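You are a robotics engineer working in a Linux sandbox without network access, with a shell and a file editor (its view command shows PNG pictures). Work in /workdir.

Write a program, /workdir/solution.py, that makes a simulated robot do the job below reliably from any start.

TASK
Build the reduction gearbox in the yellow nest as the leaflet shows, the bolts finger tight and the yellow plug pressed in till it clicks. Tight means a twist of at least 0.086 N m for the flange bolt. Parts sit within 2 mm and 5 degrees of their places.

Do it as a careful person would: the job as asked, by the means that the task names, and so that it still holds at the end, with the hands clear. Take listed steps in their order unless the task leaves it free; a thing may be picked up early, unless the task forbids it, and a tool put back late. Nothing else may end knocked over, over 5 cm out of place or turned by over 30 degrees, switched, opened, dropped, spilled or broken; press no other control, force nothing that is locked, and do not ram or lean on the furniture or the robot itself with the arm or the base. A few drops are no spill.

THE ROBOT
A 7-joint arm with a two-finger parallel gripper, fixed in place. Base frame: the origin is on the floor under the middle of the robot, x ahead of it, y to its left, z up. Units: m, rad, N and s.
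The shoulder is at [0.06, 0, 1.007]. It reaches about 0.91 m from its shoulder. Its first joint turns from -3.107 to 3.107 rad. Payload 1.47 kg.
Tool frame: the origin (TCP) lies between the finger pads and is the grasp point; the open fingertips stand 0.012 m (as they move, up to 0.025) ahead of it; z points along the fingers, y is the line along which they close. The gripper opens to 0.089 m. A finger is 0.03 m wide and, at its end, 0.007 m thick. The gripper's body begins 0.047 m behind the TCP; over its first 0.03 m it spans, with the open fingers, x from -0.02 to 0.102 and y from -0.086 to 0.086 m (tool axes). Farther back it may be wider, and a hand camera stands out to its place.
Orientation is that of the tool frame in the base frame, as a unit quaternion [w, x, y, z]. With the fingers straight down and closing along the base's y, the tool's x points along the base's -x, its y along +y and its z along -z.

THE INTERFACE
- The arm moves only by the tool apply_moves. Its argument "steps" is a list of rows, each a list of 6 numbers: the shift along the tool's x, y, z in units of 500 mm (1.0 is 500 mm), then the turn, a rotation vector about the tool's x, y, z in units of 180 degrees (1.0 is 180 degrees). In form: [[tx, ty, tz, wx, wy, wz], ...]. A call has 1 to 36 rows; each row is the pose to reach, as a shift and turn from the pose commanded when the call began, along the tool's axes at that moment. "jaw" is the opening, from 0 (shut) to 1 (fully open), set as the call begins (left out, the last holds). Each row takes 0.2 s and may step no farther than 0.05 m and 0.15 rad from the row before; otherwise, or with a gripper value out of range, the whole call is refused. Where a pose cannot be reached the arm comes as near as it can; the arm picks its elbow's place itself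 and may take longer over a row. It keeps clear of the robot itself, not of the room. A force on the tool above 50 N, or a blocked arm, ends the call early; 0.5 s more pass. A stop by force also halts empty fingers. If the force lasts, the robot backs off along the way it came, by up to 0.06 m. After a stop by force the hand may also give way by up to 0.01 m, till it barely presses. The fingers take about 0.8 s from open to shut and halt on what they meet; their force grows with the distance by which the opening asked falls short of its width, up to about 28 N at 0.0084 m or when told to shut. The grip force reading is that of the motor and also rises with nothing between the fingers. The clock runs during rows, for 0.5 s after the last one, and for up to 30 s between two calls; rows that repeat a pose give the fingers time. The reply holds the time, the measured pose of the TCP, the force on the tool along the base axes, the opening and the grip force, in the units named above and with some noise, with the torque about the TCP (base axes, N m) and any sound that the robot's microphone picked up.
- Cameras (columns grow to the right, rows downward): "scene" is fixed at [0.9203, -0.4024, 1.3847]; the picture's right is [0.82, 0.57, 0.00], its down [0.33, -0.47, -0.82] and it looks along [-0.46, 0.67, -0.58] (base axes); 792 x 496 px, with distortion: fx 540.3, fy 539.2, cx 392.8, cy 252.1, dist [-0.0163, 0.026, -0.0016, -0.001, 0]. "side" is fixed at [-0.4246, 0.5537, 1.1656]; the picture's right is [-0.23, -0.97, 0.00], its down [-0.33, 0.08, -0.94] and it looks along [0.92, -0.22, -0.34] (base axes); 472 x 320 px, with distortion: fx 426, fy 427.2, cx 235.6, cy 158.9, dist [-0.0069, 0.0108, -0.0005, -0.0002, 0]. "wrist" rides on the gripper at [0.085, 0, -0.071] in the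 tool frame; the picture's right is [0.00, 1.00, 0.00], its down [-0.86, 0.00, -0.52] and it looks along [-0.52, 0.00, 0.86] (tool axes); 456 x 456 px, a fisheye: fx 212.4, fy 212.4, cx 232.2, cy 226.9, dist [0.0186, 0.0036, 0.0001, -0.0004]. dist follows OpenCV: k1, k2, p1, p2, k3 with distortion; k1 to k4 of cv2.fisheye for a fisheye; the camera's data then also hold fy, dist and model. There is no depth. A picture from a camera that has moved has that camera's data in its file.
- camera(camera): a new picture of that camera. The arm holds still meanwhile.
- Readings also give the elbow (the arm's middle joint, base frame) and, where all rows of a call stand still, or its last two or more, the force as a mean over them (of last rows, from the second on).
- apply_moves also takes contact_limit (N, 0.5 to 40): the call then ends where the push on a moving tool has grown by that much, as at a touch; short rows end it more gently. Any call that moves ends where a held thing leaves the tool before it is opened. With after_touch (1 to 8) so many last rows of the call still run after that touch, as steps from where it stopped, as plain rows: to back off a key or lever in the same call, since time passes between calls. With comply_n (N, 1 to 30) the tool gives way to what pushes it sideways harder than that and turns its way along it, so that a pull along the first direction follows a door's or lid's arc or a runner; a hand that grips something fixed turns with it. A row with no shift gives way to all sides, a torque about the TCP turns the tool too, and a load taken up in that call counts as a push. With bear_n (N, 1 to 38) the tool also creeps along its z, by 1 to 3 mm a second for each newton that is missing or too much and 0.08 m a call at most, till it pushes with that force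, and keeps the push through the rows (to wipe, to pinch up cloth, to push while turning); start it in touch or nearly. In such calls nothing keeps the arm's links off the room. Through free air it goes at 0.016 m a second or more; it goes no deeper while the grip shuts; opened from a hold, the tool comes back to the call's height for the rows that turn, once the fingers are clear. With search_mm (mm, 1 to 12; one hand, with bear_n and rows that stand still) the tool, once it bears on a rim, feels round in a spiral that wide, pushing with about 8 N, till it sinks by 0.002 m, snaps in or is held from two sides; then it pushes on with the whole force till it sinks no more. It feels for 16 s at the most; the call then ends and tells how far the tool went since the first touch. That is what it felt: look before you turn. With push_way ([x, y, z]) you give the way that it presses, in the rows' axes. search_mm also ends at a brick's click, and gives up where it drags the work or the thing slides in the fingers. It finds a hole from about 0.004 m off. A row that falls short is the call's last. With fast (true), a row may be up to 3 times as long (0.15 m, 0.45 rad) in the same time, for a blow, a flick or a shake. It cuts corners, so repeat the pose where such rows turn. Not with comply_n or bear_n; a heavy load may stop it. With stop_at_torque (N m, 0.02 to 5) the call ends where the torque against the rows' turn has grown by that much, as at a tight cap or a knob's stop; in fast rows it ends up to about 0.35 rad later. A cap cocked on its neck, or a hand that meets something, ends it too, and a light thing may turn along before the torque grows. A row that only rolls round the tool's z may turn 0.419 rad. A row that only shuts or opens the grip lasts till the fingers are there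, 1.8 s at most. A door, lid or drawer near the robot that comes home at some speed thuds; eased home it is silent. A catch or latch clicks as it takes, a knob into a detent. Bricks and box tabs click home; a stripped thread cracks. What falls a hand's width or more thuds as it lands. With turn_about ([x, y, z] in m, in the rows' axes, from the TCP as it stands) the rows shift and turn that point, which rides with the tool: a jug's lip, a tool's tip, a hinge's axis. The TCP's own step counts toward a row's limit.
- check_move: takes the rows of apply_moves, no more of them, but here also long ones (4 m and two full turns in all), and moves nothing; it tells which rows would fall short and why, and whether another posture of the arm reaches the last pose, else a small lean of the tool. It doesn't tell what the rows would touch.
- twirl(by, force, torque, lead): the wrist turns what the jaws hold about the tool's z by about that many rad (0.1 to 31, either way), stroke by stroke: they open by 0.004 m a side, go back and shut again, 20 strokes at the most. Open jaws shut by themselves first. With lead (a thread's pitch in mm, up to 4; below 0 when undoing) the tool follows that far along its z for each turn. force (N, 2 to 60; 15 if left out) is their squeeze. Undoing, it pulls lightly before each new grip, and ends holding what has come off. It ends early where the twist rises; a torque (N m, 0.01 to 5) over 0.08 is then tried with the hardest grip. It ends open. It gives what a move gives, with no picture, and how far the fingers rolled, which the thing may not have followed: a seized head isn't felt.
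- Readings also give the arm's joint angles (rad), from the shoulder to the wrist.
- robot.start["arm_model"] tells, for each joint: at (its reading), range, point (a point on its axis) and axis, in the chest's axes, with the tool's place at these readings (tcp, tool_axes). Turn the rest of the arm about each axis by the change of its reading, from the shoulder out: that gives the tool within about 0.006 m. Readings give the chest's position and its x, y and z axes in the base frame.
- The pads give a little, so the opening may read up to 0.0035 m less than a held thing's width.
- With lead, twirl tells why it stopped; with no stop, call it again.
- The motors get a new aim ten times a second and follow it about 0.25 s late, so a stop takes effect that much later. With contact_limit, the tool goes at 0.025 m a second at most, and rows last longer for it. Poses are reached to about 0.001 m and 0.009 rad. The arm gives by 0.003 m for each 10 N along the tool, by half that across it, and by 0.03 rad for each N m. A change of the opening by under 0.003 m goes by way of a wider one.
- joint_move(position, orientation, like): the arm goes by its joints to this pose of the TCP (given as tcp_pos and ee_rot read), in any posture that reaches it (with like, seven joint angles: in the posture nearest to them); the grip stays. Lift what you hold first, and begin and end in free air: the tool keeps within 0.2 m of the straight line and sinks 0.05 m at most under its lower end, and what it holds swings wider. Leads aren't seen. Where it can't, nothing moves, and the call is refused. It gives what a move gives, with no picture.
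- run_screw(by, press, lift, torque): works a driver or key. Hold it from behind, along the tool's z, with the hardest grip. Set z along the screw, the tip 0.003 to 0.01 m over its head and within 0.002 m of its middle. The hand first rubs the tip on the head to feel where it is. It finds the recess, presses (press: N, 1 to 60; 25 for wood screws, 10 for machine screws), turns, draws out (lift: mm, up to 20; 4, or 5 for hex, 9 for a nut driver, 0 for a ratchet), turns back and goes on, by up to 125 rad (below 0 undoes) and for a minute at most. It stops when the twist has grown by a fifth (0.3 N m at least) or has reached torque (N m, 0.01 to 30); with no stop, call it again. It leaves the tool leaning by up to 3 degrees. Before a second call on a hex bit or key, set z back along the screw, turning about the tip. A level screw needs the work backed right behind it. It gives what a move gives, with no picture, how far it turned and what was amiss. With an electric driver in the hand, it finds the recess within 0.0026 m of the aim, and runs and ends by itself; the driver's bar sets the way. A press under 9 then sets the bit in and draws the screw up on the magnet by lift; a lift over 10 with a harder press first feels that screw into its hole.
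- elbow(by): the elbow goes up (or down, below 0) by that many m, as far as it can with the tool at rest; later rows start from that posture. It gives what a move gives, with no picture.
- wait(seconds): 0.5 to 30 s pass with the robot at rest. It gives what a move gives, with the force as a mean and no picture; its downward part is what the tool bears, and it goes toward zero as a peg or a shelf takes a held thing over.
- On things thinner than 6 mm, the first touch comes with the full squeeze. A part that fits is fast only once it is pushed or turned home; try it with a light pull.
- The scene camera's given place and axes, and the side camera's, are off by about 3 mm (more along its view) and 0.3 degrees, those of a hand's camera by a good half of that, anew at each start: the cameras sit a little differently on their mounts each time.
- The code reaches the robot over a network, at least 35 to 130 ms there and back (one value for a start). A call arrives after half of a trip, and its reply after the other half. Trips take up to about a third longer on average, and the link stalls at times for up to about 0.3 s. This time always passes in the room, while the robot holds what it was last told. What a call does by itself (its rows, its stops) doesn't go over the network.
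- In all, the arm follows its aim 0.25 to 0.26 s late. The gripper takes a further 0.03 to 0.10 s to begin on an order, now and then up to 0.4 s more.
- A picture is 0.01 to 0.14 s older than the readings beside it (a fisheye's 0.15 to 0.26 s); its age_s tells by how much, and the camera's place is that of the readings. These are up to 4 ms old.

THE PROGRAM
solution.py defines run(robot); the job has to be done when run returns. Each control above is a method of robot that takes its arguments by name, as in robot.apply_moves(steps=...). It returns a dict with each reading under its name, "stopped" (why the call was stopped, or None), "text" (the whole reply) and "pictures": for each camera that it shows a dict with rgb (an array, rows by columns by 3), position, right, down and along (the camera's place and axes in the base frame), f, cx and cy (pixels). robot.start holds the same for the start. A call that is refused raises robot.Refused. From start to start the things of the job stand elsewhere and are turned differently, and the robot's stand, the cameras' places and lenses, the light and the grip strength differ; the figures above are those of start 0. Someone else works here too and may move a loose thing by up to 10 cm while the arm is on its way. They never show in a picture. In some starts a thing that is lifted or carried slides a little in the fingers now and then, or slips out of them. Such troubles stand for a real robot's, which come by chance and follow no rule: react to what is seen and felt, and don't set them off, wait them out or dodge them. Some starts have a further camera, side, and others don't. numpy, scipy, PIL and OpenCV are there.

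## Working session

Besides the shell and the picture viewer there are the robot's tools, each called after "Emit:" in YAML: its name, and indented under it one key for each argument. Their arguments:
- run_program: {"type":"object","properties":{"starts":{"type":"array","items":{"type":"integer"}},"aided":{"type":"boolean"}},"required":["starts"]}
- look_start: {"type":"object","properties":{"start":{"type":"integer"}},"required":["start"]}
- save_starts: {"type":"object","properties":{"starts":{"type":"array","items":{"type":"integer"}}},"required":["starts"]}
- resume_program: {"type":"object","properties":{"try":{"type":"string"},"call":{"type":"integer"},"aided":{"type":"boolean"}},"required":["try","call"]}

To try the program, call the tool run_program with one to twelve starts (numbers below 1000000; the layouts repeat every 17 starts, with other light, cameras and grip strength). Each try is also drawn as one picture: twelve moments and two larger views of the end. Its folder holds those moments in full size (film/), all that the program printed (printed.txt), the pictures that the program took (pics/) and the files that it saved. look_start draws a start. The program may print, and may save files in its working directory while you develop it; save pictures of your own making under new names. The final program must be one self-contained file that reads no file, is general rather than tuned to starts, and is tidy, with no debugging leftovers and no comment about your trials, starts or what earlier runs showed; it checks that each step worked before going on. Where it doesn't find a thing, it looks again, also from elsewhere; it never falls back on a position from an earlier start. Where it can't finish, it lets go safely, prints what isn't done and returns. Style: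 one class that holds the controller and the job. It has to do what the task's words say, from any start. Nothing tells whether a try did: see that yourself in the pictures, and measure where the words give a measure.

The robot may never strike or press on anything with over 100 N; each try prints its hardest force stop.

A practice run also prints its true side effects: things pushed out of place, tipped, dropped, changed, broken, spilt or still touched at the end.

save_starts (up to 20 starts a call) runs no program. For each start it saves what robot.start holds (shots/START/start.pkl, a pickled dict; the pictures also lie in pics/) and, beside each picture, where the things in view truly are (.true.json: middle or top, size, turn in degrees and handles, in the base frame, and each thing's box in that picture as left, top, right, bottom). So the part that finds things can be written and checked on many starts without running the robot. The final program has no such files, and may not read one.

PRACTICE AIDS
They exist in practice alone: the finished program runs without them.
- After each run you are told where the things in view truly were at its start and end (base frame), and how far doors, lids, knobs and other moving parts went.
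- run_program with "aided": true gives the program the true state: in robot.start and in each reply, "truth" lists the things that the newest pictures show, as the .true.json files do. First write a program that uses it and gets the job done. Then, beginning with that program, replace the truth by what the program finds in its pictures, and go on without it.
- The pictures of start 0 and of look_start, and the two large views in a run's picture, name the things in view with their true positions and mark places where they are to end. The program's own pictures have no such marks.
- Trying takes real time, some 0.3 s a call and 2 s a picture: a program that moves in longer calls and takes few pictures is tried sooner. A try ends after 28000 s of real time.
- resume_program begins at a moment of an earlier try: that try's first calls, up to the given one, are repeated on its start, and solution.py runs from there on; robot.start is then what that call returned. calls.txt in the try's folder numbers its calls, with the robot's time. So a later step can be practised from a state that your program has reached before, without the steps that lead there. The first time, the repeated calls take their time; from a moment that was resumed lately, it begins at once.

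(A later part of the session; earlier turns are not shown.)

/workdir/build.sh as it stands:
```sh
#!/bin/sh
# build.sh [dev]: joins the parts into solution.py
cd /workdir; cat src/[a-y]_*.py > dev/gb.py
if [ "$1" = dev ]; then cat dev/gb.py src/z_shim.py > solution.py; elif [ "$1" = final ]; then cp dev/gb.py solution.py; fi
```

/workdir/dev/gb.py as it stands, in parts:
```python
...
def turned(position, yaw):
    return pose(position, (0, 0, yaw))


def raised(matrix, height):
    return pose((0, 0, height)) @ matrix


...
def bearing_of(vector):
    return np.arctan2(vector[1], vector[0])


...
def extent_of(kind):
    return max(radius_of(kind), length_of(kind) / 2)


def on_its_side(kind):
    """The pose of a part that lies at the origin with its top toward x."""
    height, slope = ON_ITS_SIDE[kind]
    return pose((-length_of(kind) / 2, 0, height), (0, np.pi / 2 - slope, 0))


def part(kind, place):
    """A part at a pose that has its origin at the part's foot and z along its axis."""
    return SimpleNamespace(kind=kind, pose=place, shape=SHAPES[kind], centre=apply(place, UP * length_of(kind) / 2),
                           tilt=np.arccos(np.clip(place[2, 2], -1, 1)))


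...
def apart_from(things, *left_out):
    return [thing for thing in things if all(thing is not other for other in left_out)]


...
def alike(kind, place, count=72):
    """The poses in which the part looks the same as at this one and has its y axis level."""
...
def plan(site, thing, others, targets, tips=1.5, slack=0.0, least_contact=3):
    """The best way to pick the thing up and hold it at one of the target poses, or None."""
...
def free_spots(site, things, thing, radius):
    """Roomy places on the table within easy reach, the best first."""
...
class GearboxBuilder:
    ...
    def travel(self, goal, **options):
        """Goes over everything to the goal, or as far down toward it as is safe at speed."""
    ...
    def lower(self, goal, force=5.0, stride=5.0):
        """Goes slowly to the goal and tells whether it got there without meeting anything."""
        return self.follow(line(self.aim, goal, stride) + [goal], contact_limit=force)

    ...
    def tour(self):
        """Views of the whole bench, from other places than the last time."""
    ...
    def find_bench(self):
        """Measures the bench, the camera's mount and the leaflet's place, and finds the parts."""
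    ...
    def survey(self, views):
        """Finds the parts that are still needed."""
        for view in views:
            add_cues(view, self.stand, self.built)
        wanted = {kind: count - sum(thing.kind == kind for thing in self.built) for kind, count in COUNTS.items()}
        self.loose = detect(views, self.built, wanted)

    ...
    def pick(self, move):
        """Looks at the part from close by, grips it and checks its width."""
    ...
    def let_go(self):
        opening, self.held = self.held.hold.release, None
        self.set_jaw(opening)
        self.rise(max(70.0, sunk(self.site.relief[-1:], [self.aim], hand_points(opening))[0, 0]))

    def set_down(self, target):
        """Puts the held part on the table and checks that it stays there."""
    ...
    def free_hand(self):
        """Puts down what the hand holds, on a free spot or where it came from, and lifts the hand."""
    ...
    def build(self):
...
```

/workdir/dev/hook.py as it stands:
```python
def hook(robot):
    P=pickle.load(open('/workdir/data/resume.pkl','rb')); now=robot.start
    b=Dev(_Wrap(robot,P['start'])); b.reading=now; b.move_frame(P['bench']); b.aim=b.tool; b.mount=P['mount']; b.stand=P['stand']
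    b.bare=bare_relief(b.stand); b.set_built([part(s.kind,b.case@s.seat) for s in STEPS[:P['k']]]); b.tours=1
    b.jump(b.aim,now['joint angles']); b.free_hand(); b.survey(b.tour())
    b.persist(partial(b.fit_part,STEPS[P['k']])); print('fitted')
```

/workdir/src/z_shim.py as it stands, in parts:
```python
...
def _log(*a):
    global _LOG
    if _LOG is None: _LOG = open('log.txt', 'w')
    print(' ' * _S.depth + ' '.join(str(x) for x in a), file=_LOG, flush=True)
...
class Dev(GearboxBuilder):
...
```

Emit:
resume_program:
  try: "026_start145"
  call: 501

```text
start 145: the program ran to its end; ended at 1122 s after 165 calls; force stops 0; side effects: none; picture: runs/028_start145/film.png
truly, at the start (base frame, m): lower reducer case middle [0.472, 0.465, 0.743], turned -177.0 degrees; reducer cover middle [0.511, 0.314, 0.757], turned -91.0 degrees; sealed ball bearing middle [0.592, -0.179, 0.736], turned 116.0 degrees; sealed ball bearing middle [0.544, 0.193, 0.736], turned -158.0 degrees; sealed ball bearing middle [0.635, -0.282, 0.736], turned 57.0 degrees; sealed ball bearing middle [0.326, -0.293, 0.736], turned -111.0 degrees; sealed ball bearing middle [0.406, -0.321, 0.736], turned 41.0 degrees; sealed ball bearing middle [0.351, -0.14, 0.736], turned 5.0 degrees; splined input shaft middle [0.526, 0.107, 0.786], turned -171.0 degrees; short layshaft middle [0.372, -0.239, 0.759], turned -37.0 degrees; plain drive shaft middle [0.517, -0.247, 0.784], turned -90.0 degrees; reducer gear middle [0.386, 0.236, 0.736], turned 85.0 degrees; reducer gear middle [0.605, 0.379, 0.736], turned 6.0 degrees; brass spacer tube middle [0.399, 0.032, 0.739], turned 139.0 degrees; black dowel middle [0.325, -0.25, 0.741], turned 8.0 degrees;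 black dowel middle [0.404, -0.029, 0.741], turned -121.0 degrees
truly, at the end (base frame, m): lower reducer case middle [0.499, 0.07, 0.755], turned -90.0 degrees; reducer cover middle [0.499, 0.07, 0.795], turned -90.0 degrees; sealed ball bearing middle [0.497, 0.069, 0.762], turned -134.0 degrees; sealed ball bearing middle [0.497, 0.069, 0.807], turned -159.0 degrees; sealed ball bearing middle [0.497, 0.032, 0.807], turned -10.0 degrees; sealed ball bearing middle [0.497, 0.032, 0.762], turned 173.0 degrees; sealed ball bearing middle [0.497, 0.107, 0.762], turned 120.0 degrees; splined input shaft middle [0.497, 0.107, 0.8], turned -133.0 degrees; short layshaft middle [0.497, 0.069, 0.785], turned 78.0 degrees; plain drive shaft middle [0.497, 0.032, 0.8], turned -56.0 degrees; reducer gear middle [0.497, 0.032, 0.777], turned 54.0 degrees; reducer gear middle [0.497, 0.069, 0.793], turned 21.0 degrees; brass spacer tube middle [0.497, 0.032, 0.792], turned 122.0 degrees; black dowel middle [0.461, 0.099, 0.767], turned -94.0 degrees; black dowel middle [0.537, 0.051, 0.767], turned -75.0 degrees; flange bolt middle [0.497, 0.139, 0.803], turned -101.0 degrees
Setback: the bolt slipped out of the fingers.
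fitted
```

```bash
cd /workdir && ls runs/028_start145 | head; grep -v "^ *\. \|pic[0-9]*$" runs/028_start145/log.txt | cut -c1-170 | head -50; grep -c . runs/028_start145/calls.txt
```

```text
calls.txt
film
film.png
log.txt
pics
printed.txt
solution.py
survey12.pkl
survey25.pkl
views
> free_hand
> tour
found plug[  78. -175.    0.] tilt0 c1.00 e0.61 a1809
found bolt[ 219.1 -121.9    3.8] tilt86 c1.04 e0.38 a1499
> fit_part a bolt
 > pick [bolt[ 219.1 -121.9    3.8] tilt86 c1.04 e0.38 a1499 w8 tool [ 174.9 -140.8   32.4] h23 lean31 -> [ 206.7 -101.5   50.2] h160 lean55 worth 11.7]
  fit sight bolt[ 219.4 -121.3    3.8] tilt86 c1.11 e0.45 a954
  sight bolt[ 219.1 -121.9    3.8] tilt86 c1.04 e0.38 a1499 => bolt[ 219.3 -121.6    3.8] tilt86 true-seen None
  fit has_left plug[  78. -175.    0.] tilt0 c1.23 e0.59 a1728
 > set_down [ 230. -110.    0.]
  !! the bolt slipped out of the fingers
 !! the bolt slipped out of the fingers
> free_hand
> tour
found plug[  78.1 -175.     0. ] tilt0 c0.96 e0.57 a1337
found bolt[ 227.9 -169.5    3.3] tilt90 c1.00 e0.43 a711
> fit_part a bolt
 > pick [bolt[ 227.9 -169.5    3.3] tilt90 c1.00 e0.43 a711 w8 tool [ 257.6 -199.    26.8] h135 lean0 -> [293.3 116.9  30.2] h137 lean4 worth 20.7]
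  fit sight bolt[ 228.3 -170.1    3.3] tilt90 c1.04 e0.38 a333
  sight bolt[ 227.9 -169.5    3.3] tilt90 c1.00 e0.43 a711 => bolt[ 228.1 -169.9    3.3] tilt90 true-seen None
 > set_down [264.  144.1   3.8]
  > let_go
  fit sight bolt[263.1 143.4   3.8] tilt86 c1.13 e0.39 a684
  sight bolt[264.  144.1   3.8] tilt86 => bolt[263.5 143.7   3.8] tilt86 true-seen None
 > pick [bolt[263.5 143.7   3.8] tilt86 w8 tool [297.8 112.5  31.4] h138 lean21 -> [258.2  77.5  48.5] h-70 lean65 worth 13.6]
  fit sight bolt[264.7 144.9   3.8] tilt86 c1.10 e0.47 a945
  sight bolt[263.5 143.7   3.8] tilt86 => bolt[264.2 144.4   3.8] tilt86 true-seen None
 > set_down [250. 100.   0.]
  > let_go
  fit sight bolt[250.  100.9   0. ] tilt0 c1.09 e0.53 a464
  sight bolt[250. 100.   0.] tilt0 => bolt[250.  100.5   0. ] tilt0 true-seen None
 > pick [bolt[250.  100.5   0. ] tilt0 w13 tool [250.  100.5  88.9] h-110 lean0 -> [ 68.  -30.  126.1] h-90 lean0 worth 19.6]
  fit sight bolt[249.5 100.1   0. ] tilt0 c1.09 e0.46 a531
  sight bolt[250.  100.5   0. ] tilt0 => bolt[249.7 100.3   0. ] tilt0 true-seen None
 > insert a bolt [ 68.  -30.   25.2]
  = -0.70
 > let_go
 > check_seated a bolt [bolt[250.  100.5   0. ] tilt0 w13 tool [250.  100.5  89. ] h-110 lean0 -> [ 68.  -30.  126.2] h-90 lean0 worth 19.6] True
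  fit measure_case cover[ 0.8  0.3 38. ] tilt0 c0.00 e0.56 a0
  case [ 0.8  0.3 12. ] 0.04 true-seen None last bolt None
  fit check_seated bolt[ 68.7 -30.7  37.2] tilt0 c0.00 e0.53 a0
666
```

```bash
cd /workdir && n=$(grep -n "> pick" runs/028_start145/log.txt | head -1 | cut -d: -f1); sed -n "$((n+7)),$((n+18))p" runs/028_start145/log.txt | cut -c1-260
```

```text
  sight bolt[ 219.1 -121.9    3.8] tilt86 c1.04 e0.38 a1499 => bolt[ 219.3 -121.6    3.8] tilt86 true-seen None
  fit has_left plug[  78. -175.    0.] tilt0 c1.23 e0.59 a1728
  . 950 {'steps': 1} [ 174.7 -141.    92.7] h23 lean30 err[-0.5 -0.4  0.3] w22.9 F[ 0.3  0.1 -0.1] j[-0.2 -0.3  0.   2.9 -1.1  0.5 -1.2] 
  . 954 {'steps': 14, 'contact_limit': 5.0} [ 175.9 -140.9   32.9] h23 lean30 err[ 0.7 -0.3  0.5] w22.9 F[-0.4 -0.5  0.2] j[-0.3 -0.   0.1  2.8 -1.6  0.4 -0.7] 
  . 955 {'steps': 1, 'jaw': 0.0} [ 175.9 -140.9   32.9] h23 lean30 err[ 0.7 -0.3  0.5] w7.1 F[ 0.3  0.1 -0.4] j[-0.3 -0.   0.1  2.8 -1.6  0.4 -0.7] mean force: [0.13, -0.06, 0.16]
 > set_down [ 230. -110.    0.]
  . 962 {'steps': 30} [ 198.1 -110.5   88.3] h-147 lean48 err[-0.9 -0.1  0.3] w0.2 F[-0.3  0.   0. ] j[-0.2  0.1  0.2  2.5 -1.   1.1  1.8] stopped in row 30: the held thing left the tool; the commanded pose is now the measured one
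  !! the bolt slipped out of the fingers
 !! the bolt slipped out of the fingers
> free_hand
 . 963 {'steps': 4} [ 199.  -110.4  149.9] h-147 lean48 err[ 0.9  0.1 -0.1] w0.2 F[ 0.4 -0.8 -0.5] j[-0.2 -0.1  0.2  2.5 -0.8  1.2  1.6] 
> tour
```

```bash
cd /workdir && cat > dev/hook_stage.py <<'EOF'
def hook(robot):
    b=Dev(robot); b.find_bench()
    rng=np.random.default_rng(int(abs(b.bench[1,3]*1000))%100000)
    H=np.pi/2
    T={'bolt':[(138,0,H),(138,-5,-H),(117,0,H),(250,49,0),(250,-61,np.pi),(0,81,0)],
       'dowel':[(x,s*78,0) for x in (-60,0,60) for s in (1,-1)]+[(140,0,H),(20,84,.8)],
       'plug':[(x,s*85,0) for x in (-40,10,50) for s in (1,-1)]+[(30,86,.5)],
       'input shaft':[(260,-65,0),(128,0,H),(260,53,np.pi),(0,-85,0)],
       'spacer':[(0,83,0),(0,-83,0),(135,0,H)]}
    def stage(kind):
        things=sorted((t for t in b.loose if t.kind==kind),key=lambda t:np.linalg.norm(t.centre-b.site.arm.shoulder))
        for n in rng.permutation(len(T[kind])):
            x,y,h=T[kind][n]; t=things[0]; others=apart_from(b.loose,t); goal=part(kind,turned((x,y,0),h)@on_its_side(kind))
            if any(np.linalg.norm((o.centre-goal.centre)[:2])<extent_of(o.kind)+extent_of(kind)+22 for o in others): continue
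            if t.tilt<.3:
                L=[turned(s,bearing_of(b.site.arm.shoulder-s)+w)@on_its_side(kind) for s in free_spots(b.site,b.loose,t,extent_of(kind))[:3] for w in (0,.6,-.6,1.2,-1.2)]
                mv=next(filter(None,(plan(b.site,t,others,alike(kind,l)) for l in L)),None)
                if not mv: return
                b.pick(mv); b.set_down(mv.target); t=b.loose[-1]; others=apart_from(b.loose,t); things=[t]
            for lift in (13,24):
                mv=plan(b.site,t,others,alike(kind,raised(goal.pose,lift)))
                if mv: break
            if not mv: continue
            b.pick(mv); g=mv.target@mv.hold.tool; b.travel(raised(g,20)); b.lower(g); b.loose.append(goal); b.let_go(); _log('STAGED',kind,x,y,h); return
    for kind in rng.permutation(list(T))[:4]:
        try: stage(str(kind))
        except RuntimeError as e:
            b.free_hand(); b.survey(b.tour())
    b.survey(b.tour()); b.find_bench=lambda:None; b.build()
EOF
cp dev/hook_stage.py dev/hook.py; ./build.sh dev
```

```text
(no output)
```

Emit:
run_program:
  starts: [1,3,5,8,9,15]
  aided: true

```text
start 1: the program ran to its end; ended at 1227 s after 681 calls; force stops 0; side effects: none; picture: runs/029_start1/film.png
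truly, at the start (base frame, m): lower reducer case middle [0.17, 0.419, 0.743], turned 94.0 degrees; reducer cover middle [0.238, 0.601, 0.757], turned -52.0 degrees; sealed ball bearing middle [0.413, 0.205, 0.736], turned -10.0 degrees; sealed ball bearing middle [0.408, 0.13, 0.736], turned 82.0 degrees; sealed ball bearing middle [0.555, 0.028, 0.736], turned -58.0 degrees; sealed ball bearing middle [0.265, 0.32, 0.736], turned -59.0 degrees; sealed ball bearing middle [0.344, 0.23, 0.736], turned -75.0 degrees; sealed ball bearing middle [0.505, 0.402, 0.736], turned 4.0 degrees; splined input shaft middle [0.377, 0.309, 0.786], turned 31.0 degrees; short layshaft middle [0.46, 0.107, 0.759], turned -84.0 degrees; plain drive shaft middle [0.611, 0.191, 0.784], turned -45.0 degrees; reducer gear middle [0.084, 0.57, 0.736], turned -10.0 degrees; reducer gear middle [0.204, 0.774, 0.736], turned -154.0 degrees; brass spacer tube middle [0.306, 0.514, 0.739], turned 133.0 degrees; black dowel middle [0.37, 0.398, 0.753], turned -166.0 degrees; black dowel middle [0.494, 0.061, 0.741], turned -144.0 degrees
truly, at the end (base frame, m): lower reducer case middle [0.375, 0.404, 0.755], turned -45.0 degrees; reducer cover middle [0.376, 0.404, 0.795], turned -45.0 degrees; sealed ball bearing middle [0.402, 0.375, 0.807], turned 56.0 degrees; sealed ball bearing middle [0.348, 0.428, 0.762], turned -160.0 degrees; sealed ball bearing middle [0.401, 0.375, 0.762], turned 72.0 degrees; sealed ball bearing middle [0.375, 0.402, 0.807], turned 7.0 degrees; sealed ball bearing middle [0.375, 0.401, 0.762], turned 21.0 degrees; sealed ball bearing middle [0.348, 0.428, 0.808], turned 115.0 degrees; splined input shaft middle [0.348, 0.428, 0.8], turned 92.0 degrees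; short layshaft middle [0.375, 0.401, 0.785], turned 21.0 degrees; plain drive shaft middle [0.401, 0.375, 0.8], turned -13.0 degrees; reducer gear middle [0.402, 0.375, 0.777], turned -48.0 degrees; reducer gear middle [0.375, 0.401, 0.793], turned -113.0 degrees; brass spacer tube middle [0.402, 0.375, 0.792], turned 50.0 degrees; black dowel middle [0.416, 0.417, 0.767], turned 169.0 degrees; black dowel middle [0.328, 0.397, 0.767], turned -50.0 degrees
Setback: a dowel is not to be seen, or lay where it could not be taken.
Setback: the plug is not to be seen, or lay where it could not be taken.
The gearbox is built, with its bolts tight and its plug in.

start 3: the program ran to its end; ended at 195 s after 98 calls; force stops 0; side effects: rg plug is still touched; picture: runs/029_start3/film.png
truly, at the start (base frame, m): lower reducer case middle [0.159, 0.568, 0.743], turned -49.0 degrees; reducer cover middle [0.27, 0.719, 0.757], turned -48.0 degrees; sealed ball bearing middle [0.368, 0.368, 0.736], turned 138.0 degrees; sealed ball bearing middle [0.68, 0.389, 0.736], turned 133.0 degrees; sealed ball bearing middle [0.225, 0.461, 0.736], turned -95.0 degrees; sealed ball bearing middle [0.405, 0.299, 0.736], turned -30.0 degrees; sealed ball bearing middle [0.491, 0.226, 0.736], turned -114.0 degrees; sealed ball bearing middle [0.569, 0.199, 0.736], turned -9.0 degrees; splined input shaft middle [0.267, 0.603, 0.774], turned -172.0 degrees; short layshaft middle [0.73, 0.308, 0.759], turned 23.0 degrees; plain drive shaft middle [0.646, 0.297, 0.784], turned -45.0 degrees; reducer gear middle [0.13, 0.767, 0.736], turned -59.0 degrees; reducer gear middle [0.028, 0.665, 0.736], turned -141.0 degrees; brass spacer tube middle [0.305,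 0.417, 0.739], turned 52.0 degrees; black dowel middle [0.468, 0.593, 0.741], turned -123.0 degrees; black dowel middle [0.456, 0.497, 0.753], turned 80.0 degrees
truly, at the end (base frame, m): lower reducer case middle [0.159, 0.568, 0.743], turned -49.0 degrees; reducer cover middle [0.27, 0.719, 0.757], turned -48.0 degrees; sealed ball bearing middle [0.368, 0.368, 0.736], turned 138.0 degrees; sealed ball bearing middle [0.68, 0.389, 0.736], turned 133.0 degrees; sealed ball bearing middle [0.225, 0.461, 0.736], turned -95.0 degrees; sealed ball bearing middle [0.405, 0.299, 0.736], turned -30.0 degrees; sealed ball bearing middle [0.491, 0.226, 0.736], turned -114.0 degrees; sealed ball bearing middle [0.569, 0.199, 0.736], turned -9.0 degrees; splined input shaft middle [0.267, 0.603, 0.774], turned -172.0 degrees; short layshaft middle [0.73, 0.308, 0.759], turned 23.0 degrees; plain drive shaft middle [0.646, 0.297, 0.784], turned -45.0 degrees; reducer gear middle [0.13, 0.767, 0.736], turned -59.0 degrees; reducer gear middle [0.028, 0.665, 0.736], turned -141.0 degrees; brass spacer tube middle [0.305, 0.417, 0.739], turned 52.0 degrees; black dowel middle [0.468, 0.593, 0.741], turned -123.0 degrees; black dowel middle [0.481, 0.554, 0.736], turned 88.0 degrees
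 in settle
    self.jump(aim, [*posture(self.site.arm, aim)[0][:6], self.reading["joint angles"][6]])
    ~~~~~~~~~^^^^^^^^^^^^^^^^^^^^^^^^^^^^^^^^^^^^^^^^^^^^^^^^^^^^^^^^^^^^^^^^^^^^^^^^^^^^^
  File "solution.py", line 1389, in jump
    self.call(self.robot.joint_move, goal, position=(target[:3, 3] / 1000).tolist(),
    ~~~~~~~~~^^^^^^^^^^^^^^^^^^^^^^^^^^^^^^^^^^^^^^^^^^^^^^^^^^^^^^^^^^^^^^^^^^^^^^^
              orientation=orientation.tolist(), like=[float(angle) for angle in angles])
              ^^^^^^^^^^^^^^^^^^^^^^^^^^^^^^^^^^^^^^^^^^^^^^^^^^^^^^^^^^^^^^^^^^^^^^^^^^
  File "solution.py", line 1795, in call
    return super().call(control, aim, **k)
           ~~~~~~~~~~~~^^^^^^^^^^^^^^^^^^^
  File "solution.py", line 1365, in call
    raise RuntimeError(f"the robot refused a move: {refusal}") from None
RuntimeError: the robot refused a move: it found no way there; nothing moved

start 5: the program ran to its end; ended at 2057 s after 1150 calls; force stops 0; side effects: none; picture: runs/029_start5/film.png
truly, at the start (base frame, m): lower reducer case middle [0.131, 0.497, 0.743], turned -41.0 degrees; reducer cover middle [0.216, 0.597, 0.757], turned -45.0 degrees; sealed ball bearing middle [0.211, 0.358, 0.736], turned 105.0 degrees; sealed ball bearing middle [0.266, 0.33, 0.736], turned 96.0 degrees; sealed ball bearing middle [0.566, 0.325, 0.736], turned -70.0 degrees; sealed ball bearing middle [0.572, 0.041, 0.736], turned -12.0 degrees; sealed ball bearing middle [0.47, 0.122, 0.736], turned 130.0 degrees; sealed ball bearing middle [0.351, 0.205, 0.736], turned -20.0 degrees; splined input shaft middle [0.322, 0.404, 0.786], turned 175.0 degrees; short layshaft middle [0.465, 0.459, 0.759], turned 61.0 degrees; plain drive shaft middle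 [0.611, 0.191, 0.784], turned -45.0 degrees; reducer gear middle [0.022, 0.576, 0.736], turned 131.0 degrees; reducer gear middle [0.092, 0.662, 0.736], turned -177.0 degrees; brass spacer tube middle [0.409, 0.131, 0.739], turned -135.0 degrees; black dowel middle [0.432, 0.392, 0.753], turned 92.0 degrees; black dowel middle [0.686, 0.233, 0.741], turned 120.0 degrees
truly, at the end (base frame, m): lower reducer case middle [0.374, 0.404, 0.755], turned -45.0 degrees; reducer cover middle [0.375, 0.404, 0.795], turned -46.0 degrees; sealed ball bearing middle [0.399, 0.375, 0.762], turned 171.0 degrees; sealed ball bearing middle [0.373, 0.402, 0.762], turned 170.0 degrees; sealed ball bearing middle [0.4, 0.375, 0.807], turned -9.0 degrees; sealed ball bearing middle [0.347, 0.429, 0.762], turned 130.0 degrees; sealed ball bearing middle [0.347, 0.429, 0.808], turned -118.0 degrees; sealed ball bearing middle [0.373, 0.402, 0.807], turned 57.0 degrees; splined input shaft middle [0.347, 0.429, 0.8], turned 13.0 degrees; short layshaft middle [0.373, 0.402, 0.785], turned 100.0 degrees; plain drive shaft middle [0.4, 0.375, 0.8], turned -12.0 degrees; reducer gear middle [0.4, 0.375, 0.777], turned 91.0 degrees; reducer gear middle [0.373, 0.403, 0.793], turned -168.0 degrees; brass spacer tube middle [0.4, 0.375, 0.792], turned -101.0 degrees; black dowel middle [0.327, 0.398, 0.767], turned -81.0 degrees; black dowel middle [0.415, 0.417, 0.767], turned 144.0 degrees
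Setback: the gear slipped out of the fingers.
Setback: the spacer slipped out of the fingers.
Setback: the spacer slipped out of the fingers.
Setback: the spacer does not go into its place.
Setback: a dowel is not to be seen, or lay where it could not be taken.
Setback: the bolt did not stay where it was put.
The gearbox is built, with its bolts tight and its plug in.

start 8: the program ran to its end; ended at 1116 s after 639 calls; force stops 0; side effects: none; picture: runs/029_start8/film.png
truly, at the start (base frame, m): lower reducer case middle [0.094, 0.496, 0.743], turned -43.0 degrees; reducer cover middle [0.258, 0.625, 0.757], turned -46.0 degrees; sealed ball bearing middle [0.319, 0.331, 0.736], turned -47.0 degrees; sealed ball bearing middle [0.574, 0.095, 0.736], turned -109.0 degrees; sealed ball bearing middle [0.416, 0.172, 0.736], turned -73.0 degrees; sealed ball bearing middle [0.558, 0.336, 0.736], turned 88.0 degrees; sealed ball bearing middle [0.691, 0.255, 0.736], turned -151.0 degrees; sealed ball bearing middle [0.562, -0.005, 0.736], turned -51.0 degrees; splined input shaft middle [0.392, 0.335, 0.786], turned 131.0 degrees; short layshaft middle [0.406, 0.178, 0.771], turned -3.0 degrees; plain drive shaft middle [0.611, 0.191, 0.784], turned -45.0 degrees; reducer gear middle [-0.004, 0.625, 0.736], turned -72.0 degrees; reducer gear middle [0.236, 0.783, 0.736], turned 71.0 degrees; brass spacer tube middle [0.163, 0.751, 0.739], turned 101.0 degrees; black dowel middle [0.19, 0.337, 0.741], turned 179.0 degrees; black dowel middle [0.546, 0.037, 0.741], turned 72.0 degrees
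truly, at the end (base frame, m): lower reducer case middle [0.375, 0.403, 0.755], turned -45.0 degrees; reducer cover middle [0.375, 0.404, 0.795], turned -45.0 degrees; sealed ball bearing middle [0.348, 0.428, 0.808], turned -104.0 degrees; sealed ball bearing middle [0.374, 0.401, 0.807], turned -36.0 degrees; sealed ball bearing middle [0.4, 0.374, 0.807], turned -5.0 degrees; sealed ball bearing middle [0.4, 0.374, 0.762], turned -149.0 degrees; sealed ball bearing middle [0.348, 0.428, 0.762], turned -38.0 degrees; sealed ball bearing middle [0.374, 0.401, 0.762], turned 103.0 degrees; splined input shaft middle [0.348, 0.428, 0.8], turned -171.0 degrees; short layshaft middle [0.374, 0.401, 0.785], turned 100.0 degrees; plain drive shaft middle [0.4, 0.374, 0.8], turned -16.0 degrees; reducer gear middle [0.401, 0.374, 0.777], turned -118.0 degrees; reducer gear middle [0.374, 0.401, 0.793], turned -19.0 degrees; brass spacer tube middle [0.4, 0.375, 0.792], turned 40.0 degrees; black dowel middle [0.327, 0.397, 0.767], turned -74.0 degrees; black dowel middle [0.415, 0.416, 0.767], turned 110.0 degrees
Setback: a dowel is not to be seen, or lay where it could not be taken.
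The gearbox is built, with its bolts tight and its plug in.

start 9: the program ran to its end; ended at 2205 s after 1102 calls; force stops 0; side effects: none; picture: runs/029_start9/film.png
truly, at the start (base frame, m): lower reducer case middle [0.472, 0.465, 0.743], turned -177.0 degrees; reducer cover middle [0.511, 0.314, 0.757], turned -91.0 degrees; sealed ball bearing middle [0.592, -0.179, 0.736], turned 116.0 degrees; sealed ball bearing middle [0.544, 0.193, 0.736], turned -158.0 degrees; sealed ball bearing middle [0.635, -0.282, 0.736], turned 57.0 degrees; sealed ball bearing middle [0.326, -0.293, 0.736], turned -111.0 degrees; sealed ball bearing middle [0.406, -0.321, 0.736], turned 41.0 degrees; sealed ball bearing middle [0.351, -0.14, 0.736], turned 5.0 degrees; splined input shaft middle [0.526, 0.107, 0.786], turned -171.0 degrees; short layshaft middle [0.372, -0.239, 0.759], turned -37.0 degrees; plain drive shaft middle [0.517, -0.247, 0.784], turned -90.0 degrees; reducer gear middle [0.386, 0.236, 0.736], turned 85.0 degrees; reducer gear middle [0.605, 0.379, 0.736], turned 6.0 degrees; brass spacer tube middle [0.399, 0.032, 0.739], turned 139.0 degrees; black dowel middle [0.325, -0.25, 0.741], turned 8.0 degrees; black dowel middle [0.404, -0.029, 0.741], turned -121.0 degrees
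truly, at the end (base frame, m): lower reducer case middle [0.501, 0.071, 0.755], turned -90.0 degrees; reducer cover middle [0.511, 0.314, 0.757], turned -91.0 degrees; sealed ball bearing middle [0.499, 0.033, 0.762], turned -140.0 degrees; sealed ball bearing middle [0.544, 0.193, 0.736], turned -158.0 degrees; sealed ball bearing middle [0.504, -0.01, 0.756], turned -172.0 degrees; sealed ball bearing middle [0.597, -0.189, 0.736], turned 91.0 degrees; sealed ball bearing middle [0.499, 0.07, 0.762], turned 173.0 degrees; sealed ball bearing middle [0.499, 0.108, 0.762], turned 119.0 degrees; splined input shaft middle [0.344, 0.095, 0.742], turned 106.0 degrees; short layshaft middle [0.372, -0.239, 0.759], turned -37.0 degrees; plain drive shaft middle [0.517, -0.247, 0.784], turned -90.0 degrees; reducer gear middle [0.386, 0.236, 0.736], turned 85.0 degrees; reducer gear middle [0.605, 0.379, 0.736], turned 6.0 degrees; brass spacer tube middle [0.399, 0.032, 0.739], turned 139.0 degrees; black dowel middle [0.325, -0.25, 0.741], turned 8.0 degrees; black dowel middle [0.581, 0.006, 0.736], turned 0.0 degrees
Setback: a lower bearing does not sit right.
Setback: the bearing slipped out of the fingers.
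Setback: the bearing slipped out of the fingers.
Setback: a lower bearing does not go into its place.
Setback: a lower bearing does not sit right.
Setback: the bearing slipped out of the fingers.
Setback: a lower bearing does not sit right.
Setback: a lower bearing does not go into its place.
Setback: a lower bearing does not sit right.
Setback: a lower bearing does not go into its place.
Giving up, because a lower bearing does not go into its place. Not done: fit a lower bearing, fit the drive shaft, fit the drive shaft's gear, fit the spacer, fit the layshaft, fit the layshaft's gear, fit the input shaft, fit an upper bearing, fit an upper bearing, fit an upper bearing, fit a dowel, fit a dowel, fit the cover, fit a bolt, fit a bolt, fit a bolt, tighten a bolt, tighten a bolt, tighten a bolt, fit the plug.

start 15: the program ran to its end; ended at 1499 s after 798 calls; force stops 0; side effects: none; picture: runs/029_start15/film.png
truly, at the start (base frame, m): lower reducer case middle [0.094, 0.483, 0.743], turned 137.0 degrees; reducer cover middle [0.224, 0.782, 0.757], turned -61.0 degrees; sealed ball bearing middle [0.2, 0.525, 0.736], turned -30.0 degrees; sealed ball bearing middle [0.378, 0.159, 0.736], turned 59.0 degrees; sealed ball bearing middle [0.365, 0.29, 0.736], turned 111.0 degrees; sealed ball bearing middle [0.263, 0.272, 0.736], turned -177.0 degrees; sealed ball bearing middle [0.516, 0.316, 0.736], turned -11.0 degrees; sealed ball bearing middle [0.546, 0.04, 0.736], turned -113.0 degrees; splined input shaft middle [0.583, 0.057, 0.742], turned 50.0 degrees; short layshaft middle [0.279, 0.395, 0.771], turned -126.0 degrees; plain drive shaft middle [0.54, 0.191, 0.784], turned -45.0 degrees; reducer gear middle [0.106,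 0.693, 0.736], turned -165.0 degrees; reducer gear middle [-0.007, 0.667, 0.736], turned -78.0 degrees; brass spacer tube middle [0.3, 0.218, 0.739], turned 70.0 degrees; black dowel middle [0.496, 0.082, 0.741], turned 114.0 degrees; black dowel middle [0.337, 0.51, 0.736], turned 145.0 degrees
truly, at the end (base frame, m): lower reducer case middle [0.303, 0.404, 0.755], turned -45.0 degrees; reducer cover middle [0.304, 0.405, 0.795], turned -45.0 degrees; sealed ball bearing middle [0.276, 0.429, 0.762], turned 30.0 degrees; sealed ball bearing middle [0.303, 0.402, 0.762], turned 169.0 degrees; sealed ball bearing middle [0.277, 0.429, 0.808], turned -119.0 degrees; sealed ball bearing middle [0.303, 0.402, 0.807], turned -82.0 degrees; sealed ball bearing middle [0.329, 0.376, 0.762], turned 112.0 degrees; sealed ball bearing middle [0.329, 0.376, 0.807], turned -22.0 degrees; splined input shaft middle [0.277, 0.429, 0.8], turned 53.0 degrees; short layshaft middle [0.303, 0.403, 0.785], turned -56.0 degrees; plain drive shaft middle [0.329, 0.376, 0.8], turned -12.0 degrees; reducer gear middle [0.303, 0.403, 0.793], turned -129.0 degrees; reducer gear middle [0.329, 0.376, 0.777], turned -119.0 degrees; brass spacer tube middle [0.329, 0.376, 0.792], turned 85.0 degrees; black dowel middle [0.256, 0.398, 0.767], turned -40.0 degrees; black dowel middle [0.344, 0.418, 0.767], turned 53.0 degrees
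Setback: a dowel is not to be seen, or lay where it could not be taken.
Setback: the plug is not to be seen, or lay where it could not be taken.
The gearbox is built, with its bolts tight and its plug in.
```

```bash
cd /workdir; grep -n "> fit_part\|!!\|STAGED\|> pick\|> insert\|> feel_top\|^ *= \|found bearing" runs/029_start9/log.txt | cut -c1-175 | sed 's/  */ /g' | awk 'NR>38' | head -90
```

```text
445: > pick [bearing[249. 94. 0.] tilt0 c1.21 e0.42 a1104 w28 tool [249. 94. 32.7] h-110 lean0 -> [-0.9 0.1 58.7] h0 lean0 worth 17.0]
459: > insert a lower bearing [ 0. 0. 14.]
461: !! the bearing slipped out of the fingers
470: > feel_top bearing[-0.8 0.8 26. ] tilt0 0 15
477: = 8.09
482: !! a lower bearing does not sit right
483: !! a lower bearing does not sit right
541:found bearing[390.5 -92.5 0. ] tilt0 c1.19 e0.49 a1462
542:found bearing[ 362.8 -171.6 0. ] tilt0 c1.15 e0.46 a1315
543:found bearing[-123. 46.3 0. ] tilt0 c1.27 e0.46 a980
544:found bearing[352.6 136.5 0. ] tilt0 c1.20 e0.38 a1268
557:> fit_part a lower bearing
558: > pick [bearing[390.5 -92.5 0. ] tilt0 c1.19 e0.49 a1462 w28 tool [390.5 -92.5 32.7] h-135 lean0 -> [-0.8 0.8 58.7] h-0 lean0 worth 17.0]
574: > insert a lower bearing [ 0. 0. 14.]
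592: = 4.80
602: > feel_top bearing[ 3. 0.9 26. ] tilt0 0 15
608: = 0.09
609:> fit_part a lower bearing
610: > pick [bearing[ 362.8 -171.6 0. ] tilt0 c1.15 e0.46 a1315 w28 tool [ 362.8 -171.6 32.7] h-155 lean0 -> [40.5 1. 58.7] h0 lean0 worth 16.9]
625: > insert a lower bearing [37.5 0. 14. ]
627: !! the bearing slipped out of the fingers
628: !! the bearing slipped out of the fingers
684:found bearing[-123.3 46.6 0. ] tilt0 c1.19 e0.54 a1440
685:found bearing[ 273. -122. 0.] tilt0 c1.19 e0.48 a1372
686:found bearing[352.6 136.4 0. ] tilt0 c1.25 e0.47 a1418
699:> fit_part a lower bearing
700: > pick [bearing[352.6 136.4 0. ] tilt0 c1.25 e0.47 a1418 w28 tool [352.6 136.4 32.7] h-160 lean0 -> [40.5 1. 58.7] h0 lean0 worth 16.6]
712: > insert a lower bearing [37.5 0. 14. ]
714: !! the bearing slipped out of the fingers
715: !! the bearing slipped out of the fingers
774:found bearing[ 272.8 -121.9 0. ] tilt0 c1.29 e0.49 a1549
775:found bearing[-123.6 46.3 0. ] tilt0 c1.22 e0.40 a1112
776:found bearing[350.4 143.4 0. ] tilt0 c1.16 e0.38 a924
789:> fit_part a lower bearing
790: > pick [bearing[350.4 143.4 0. ] tilt0 c1.16 e0.38 a924 w28 tool [350.4 143.4 32.7] h-160 lean0 -> [40.5 1. 58.7] h0 lean0 worth 16.6]
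802: > insert a lower bearing [37.5 0. 14. ]
837: !! a lower bearing does not go into its place
838: !! a lower bearing does not go into its place
909:found bearing[ 272.5 -121.8 0. ] tilt0 c1.24 e0.47 a1738
910:found bearing[259.4 99.2 0. ] tilt0 c1.26 e0.46 a1718
911:found bearing[-123. 46.2 0. ] tilt0 c1.27 e0.45 a988
924:> fit_part a lower bearing
925: > pick [bearing[259.4 99.2 0. ] tilt0 c1.26 e0.46 a1718 w28 tool [259.4 99.2 32.7] h-110 lean0 -> [40.3 1. 58.7] h0 lean0 worth 17.0]
938: > insert a lower bearing [37.5 0. 14. ]
948: = 5.70
958: > feel_top bearing[40.2 1.1 26. ] tilt0 0 15
964: = 12.09
969: !! a lower bearing does not sit right
970: !! a lower bearing does not sit right
1040:found bearing[-122.9 46.1 0. ] tilt0 c1.23 e0.49 a1560
1041:found bearing[258.4 96.1 0. ] tilt0 c1.30 e0.49 a1929
1042:found bearing[ 272.9 -122. 0. ] tilt0 c1.17 e0.47 a1404
1055:> fit_part a lower bearing
1056: > pick [bearing[258.4 96.1 0. ] tilt0 c1.30 e0.49 a1929 w28 tool [258.4 96.1 32.7] h-110 lean0 -> [40.2 1.1 58.7] h0 lean0 worth 17.0]
1069: > insert a lower bearing [37.5 0. 14. ]
1071: !! the bearing slipped out of the fingers
1072: !! the bearing slipped out of the fingers
1130:found bearing[ 273. -122. 0.] tilt0 c1.25 e0.50 a1555
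1131:found bearing[233.3 86.1 0. ] tilt0 c1.27 e0.43 a1124
1132:found bearing[-123.5 46.3 0. ] tilt0 c1.26 e0.42 a1112
1145:> fit_part a lower bearing
1146: > pick [bearing[233.3 86.1 0. ] tilt0 c1.27 e0.43 a1124 w28 tool [233.3 86.1 32.7] h-105 lean0 -> [40.2 1.1 58.7] h0 lean0 worth 17.0]
1158: > insert a lower bearing [37.5 0. 14. ]
1168: = 5.20
1178: > feel_top bearing[40.1 0.8 26. ] tilt0 0 15
1184: = 12.09
1189: !! a lower bearing does not sit right
1190: !! a lower bearing does not sit right
1248:found bearing[ 273. -122. 0.] tilt0 c1.24 e0.46 a1716
1249:found bearing[-123. 46. 0.] tilt0 c1.23 e0.44 a1016
1262:> fit_part a lower bearing
1263: > pick [bearing[ 273. -122. 0.] tilt0 c1.24 e0.46 a1716 w28 tool [ 273. -122. 32.7] h175 lean0 -> [40.1 0.8 58.7] h0 lean0 worth 16.5]
1278: > insert a lower bearing [37.5 0. 14. ]
1313: !! a lower bearing does not go into its place
1314: !! a lower bearing does not go into its place
1383:found bearing[-123. 46.1 0. ] tilt0 c1.24 e0.56 a1455
1384:found bearing[259.9 99.1 0. ] tilt0 c1.25 e0.48 a1980
1397:> fit_part a lower bearing
1398: > pick [bearing[259.9 99.1 0. ] tilt0 c1.25 e0.48 a1980 w28 tool [259.9 99.1 32.7] h-110 lean0 -> [40.5 1.1 58.7] h0 lean0 worth 17.0]
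1411: > insert a lower bearing [37.5 0. 14. ]
1432: = 5.60
1442: > feel_top bearing[37.5 0.8 26. ] tilt0 0 15
1448: = 11.89
1453: !! a lower bearing does not sit right
1454: !! a lower bearing does not sit right
1525:found bearing[258.3 97.7 0. ] tilt0 c1.25 e0.44 a1072
1526:found bearing[-123. 46. 0.] tilt0 c1.23 e0.39 a1116
1527:found bearing[85. 7.6 26. ] tilt90 c0.51 e0.42 a632
1540:> fit_part a lower bearing
1541: > pick [bearing[258.3 97.7 0. ] tilt0 c1.25 e0.44 a1072 w28 tool [258.3 97.7 32.7] h-110 lean0 -> [37.5 0.8 58.7] h0 lean0 worth 17.0]
```

```bash
cd /workdir && sed -n '455,483p;574,608p' runs/029_start9/log.txt | sed 's/  */ /g; s/ j\[[^]]*\]//; s/mean force.*\]//' | cut -c1-200
```

```text
 fit has_left drive shaft[317. 19. 10.] tilt0 c0.93 e0.58 a775
 . 542 {'steps': 1} [248.3 93.5 92.9] h-110 lean0 err[-0.5 -0.2 0.2] w38.1 F[ 0.1 0.5 -0.2] 
 . 546 {'steps': 13, 'contact_limit': 5.0} [248.7 93.6 31.7] h-110 lean0 err[-0.1 -0.1 -1. ] w38.1 F[-0.5 0.5 0.2] 
 . 547 {'steps': 1, 'jaw': 0.0} [248.7 93.5 31.6] h-110 lean0 err[-0.1 -0.2 -1.1] w28.2 F[-0.3 0.5 0.3] 
 > insert a lower bearing [ 0. 0. 14.]
 . 551 {'steps': 19} [ 0.7 1. 84.7] h-1 lean0 err[ 1.4 0.8 -0.9] w0.0 F[0.8 0. 0.2]  | stopped in row 19: the held thing left the tool; the commanded pose is now the measured one
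 !! the bearing slipped out of the fingers
 . 552 {'steps': 1, 'jaw': 0.39} [ 0.6 0.9 84.6] h-0 lean0 err[-0.1 -0.1 -0.1] w34.8 F[-0.7 0.3 -0.2] 
 . 554 {'steps': 5} [ 0.7 0.8 154.2] h-0 lean0 err[ 0. -0.2 -0.5] w34.8 F[-0.1 0.4 -0.4] 
 > check_seated a lower bearing [bearing[249. 94. 0.] tilt0 c1.21 e0.42 a1104 w28 tool [248.9 93.8 31.6] h-110 lean0 -> [-0.7 0.1 57.6] h0 lean0 worth 17.0] False
 . 555 {'steps': 2} [ 0.7 0.8 154. ] h-0 lean0 err[ 0. -0.2 -0.7] w34.8 F[-0.1 0.4 -0.5] 
 pic52
 fit measure_case case[-0.8 0.8 12. ] tilt0 c0.00 e0.64 a0
 case [-0.8 0.8 12. ] -0.12 true-seen [-1.2 1.2 0. ] last bearing [10.8 6.2 8.3]
 fit check_seated bearing[-3.8 0.4 26. ] tilt0 c0.00 e0.17 a0
 > feel_top bearing[-0.8 0.8 26. ] tilt0 0 15
 . 558 {'steps': 7, 'jaw': 0.0} [-1.5 -1.5 80.9] h0 lean0 err[-0.7 -2.4 -1.3] w0.2 F[-0.3 0.8 -0.1] 
 . 559 {'by': 0.3} [-1.4 -1.4 81.2] h0 lean0 err w0.2 F[-1.2 0.9 -0.2] out of reach, approached as far as the arm can: row 1
 . 560 jump{} [-0.6 1.7 82.5] h0 lean0 err[0.2 0.8 0.3] w0.2 F[-0.4 -0.1 0. ] 
 . 562 {'steps': 10, 'contact_limit': 4.0} [-0.9 0.7 70.3] h0 lean0 err[-0.1 -0.2 12.1] w0.2 F[0.8 0.1 0.2] stopped in row 7: the force on the tool changed by as much as was asked; the commanded pose 
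 . 564 {'steps': 8, 'bear_n': 15} [-1. 1.7 70.3] h0 lean0 err w0.2 F[ 0.2 -6.6 16.4] 
 . 565 {'steps': 2} [ 0. -0.9 91.1] h0 lean0 err[ 1. -2.6 -9.2] w0.2 F[ 0.2 -0.1 -0.4] 
 = 8.09
 . 568 {'steps': 10, 'jaw': 0.39} [ 0. -0.8 79.8] h-0 lean0 err[ 0.6 -1.7 -6.9] w34.5 F[-0.1 -0. 0.3] 
 . 568 jump{} [-1.1 0.6 86.3] h-0 lean0 err[-0.5 -0.3 -0.4] w34.5 F[ 0.6 0.2 -0.5] 
 . 570 {'steps': 5, 'contact_limit': 5.0} [-0.3 3. 69.2] h-0 lean0 err[0.3 2.1 2.5] w35.3 F[0.4 0.2 3.6] 
 . 571 {'steps': 1, 'jaw': 0.0} [-0.8 2.1 70.3] h-0 lean0 err[-0.2 1.2 3.6] w0.0 F[ 0. -1.7 8.8] 
 !! a lower bearing does not sit right
 !! a lower bearing does not sit right
 > insert a lower bearing [ 0. 0. 14.]
 . 686 {'steps': 23} [-1. 0.4 85. ] h-0 lean0 err[ 0.2 -0.5 -1.3] w27.9 F[-0. 0.3 -0.5] 
 . 687 {'by': 0.3} [-0.9 0.3 85.1] h-0 lean0 err w27.9 F[-0.5 -0.5 0. ] out of reach, approached as far as the arm can: row 1
 . 688 jump{} [-1. 1.4 86.4] h-0 lean0 err[0.2 0.5 0.1] w27.9 F[-0.4 -0.2 -0.9] 
 . 689 {'steps': 4, 'contact_limit': 5.0} [-1.3 1.4 78.1] h-0 lean0 err[-0.1 0.5 5.3] w27.9 F[-0.9 -0.2 -0.6] stopped in row 4: the force on the tool changed by as much as was asked; the commanded pos
 . 690 {'steps': 6, 'contact_limit': 5.0} [-1.2 2. 77.8] h-0 lean0 err[-0. 1.7 21. ] w27.9 F[-0.8 -0.5 1.2] stopped in row 2: the force on the tool changed by as much as was asked; the commanded pose 
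 . 692 {'steps': 4, 'bear_n': 8} [-1.5 2. 77.5] h-0 lean0 err w27.9 F[ 0.8 -2.7 7.7] 
 . 704 {'steps': 4, 'bear_n': 10, 'search_mm': 3} [-4.4 1.3 64.9] h1 lean0 err w27.7 F[-1. -0.6 -0.2]  | stopped in row 4: it sank and bears again, or is held from two sides; the commanded pose is now
 . 705 {'steps': 2} [-3.9 1.8 87.4] h1 lean0 err[0.5 0.5 0.6] w27.7 F[ 0.7 0.4 -0.3] 
 . 706 {'steps': 2} [-3.9 1.9 87.5] h1 lean0 err[0.5 0.6 0.7] w27.7 F[ 0.2 -0.9 -0.5] 
 pic66
 fit measure_case case[ 1. 0.8 12. ] tilt0 c0.00 e0.62 a0
 case [ 1. 0.8 12. ] -0.01 true-seen [-1. 1.2 0. ] last bearing [-0.5 -0.8 0.3]
 . 708 {'steps': 5} [ 0.6 1.7 87.3] h0 lean0 err[0. 0.8 1. ] w27.7 F[0.1 0. 0. ] 
 . 709 jump{} [ 1. 1.5 86.1] h0 lean0 err[ 0.4 0.6 -0.2] w27.7 F[ 0.4 -0.9 0.3] 
 . 710 {'steps': 4, 'contact_limit': 5.0} [ 0.7 0.4 72.4] h0 lean0 err[ 0.1 -0.5 -0.4] w27.7 F[-0.3 0.4 -0.1] 
 . 711 {'steps': 5, 'contact_limit': 5.0} [-0.2 0.7 63. ] h0 lean0 err[-0.6 -0.6 6.2] w27.7 F[ 0.4 -0.1 1.4] stopped in row 4: the force on the tool changed by as much as was asked; the commanded pose
 . 713 {'steps': 4, 'bear_n': 8} [-0.6 2.1 63.1] h0 lean0 err w27.7 F[ 0.1 -2.1 8.6] 
 = 4.80
 > let_go
 . 714 {'steps': 1, 'jaw': 0.39} [-0.7 2.1 63.1] h0 lean0 err[-0.1 -0. 0. ] w34.7 F[0.8 1.4 0.1] 
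 . 716 {'steps': 5} [ -0.6 0.8 129.3] h0 lean0 err[ 0. -1.3 -3.8] w34.7 F[ 0.1 -1.1 0. ] 
 > check_seated a lower bearing [bearing[390.5 -92.5 0. ] tilt0 c1.19 e0.49 a1462 w28 tool [390.7 -92.2 32.3] h-135 lean0 -> [-1.2 0.8 58.3] h-0 lean0 worth 17.0] False
 . 717 {'steps': 2} [ -0.4 0.9 129. ] h0 lean0 err[ 0.2 -1.2 -4.1] w34.7 F[ 0.3 0.6 -1.4] 
 pic67
 fit measure_case case[ 1.1 0.9 12. ] tilt0 c0.00 e0.62 a0
 case [ 3. 0.9 12. ] 0.09 true-seen [-1.1 2.1 0. ] last bearing [-2. 1.2 8.3]
 fit check_seated bearing[ 1.3 2.3 26. ] tilt0 c0.00 e0.41 a0
 > feel_top bearing[ 3. 0.9 26. ] tilt0 0 15
 . 720 {'steps': 8, 'jaw': 0.0} [ 2. 0.6 78.4] h0 lean0 err[-1. -0.3 -3.8] w0.0 F[-0.5 0.7 0.4] 
 . 720 jump{} [ 3.4 1.5 82. ] h0 lean0 err[ 0.4 0.6 -0.2] w0.0 F[-0.1 0.6 0.5] 
 . 722 {'steps': 10, 'contact_limit': 4.0} [ 2.3 1. 68.5] h0 lean0 err[-0.7 0.1 10.3] w0.0 F[ 0.5 -0.1 0.2] stopped in row 7: the force on the tool changed by as much as was asked; the commanded pose 
 . 725 {'steps': 8, 'bear_n': 15} [ 3.4 1.6 62.3] h0 lean0 err w0.0 F[ 1.1 -7.3 16.6] 
 . 726 {'steps': 2} [ 2.4 2.1 85.6] h0 lean0 err[-1. 0.5 -6.7] w0.0 F[ 0.3 -0.9 0.9] 
 = 0.09
```

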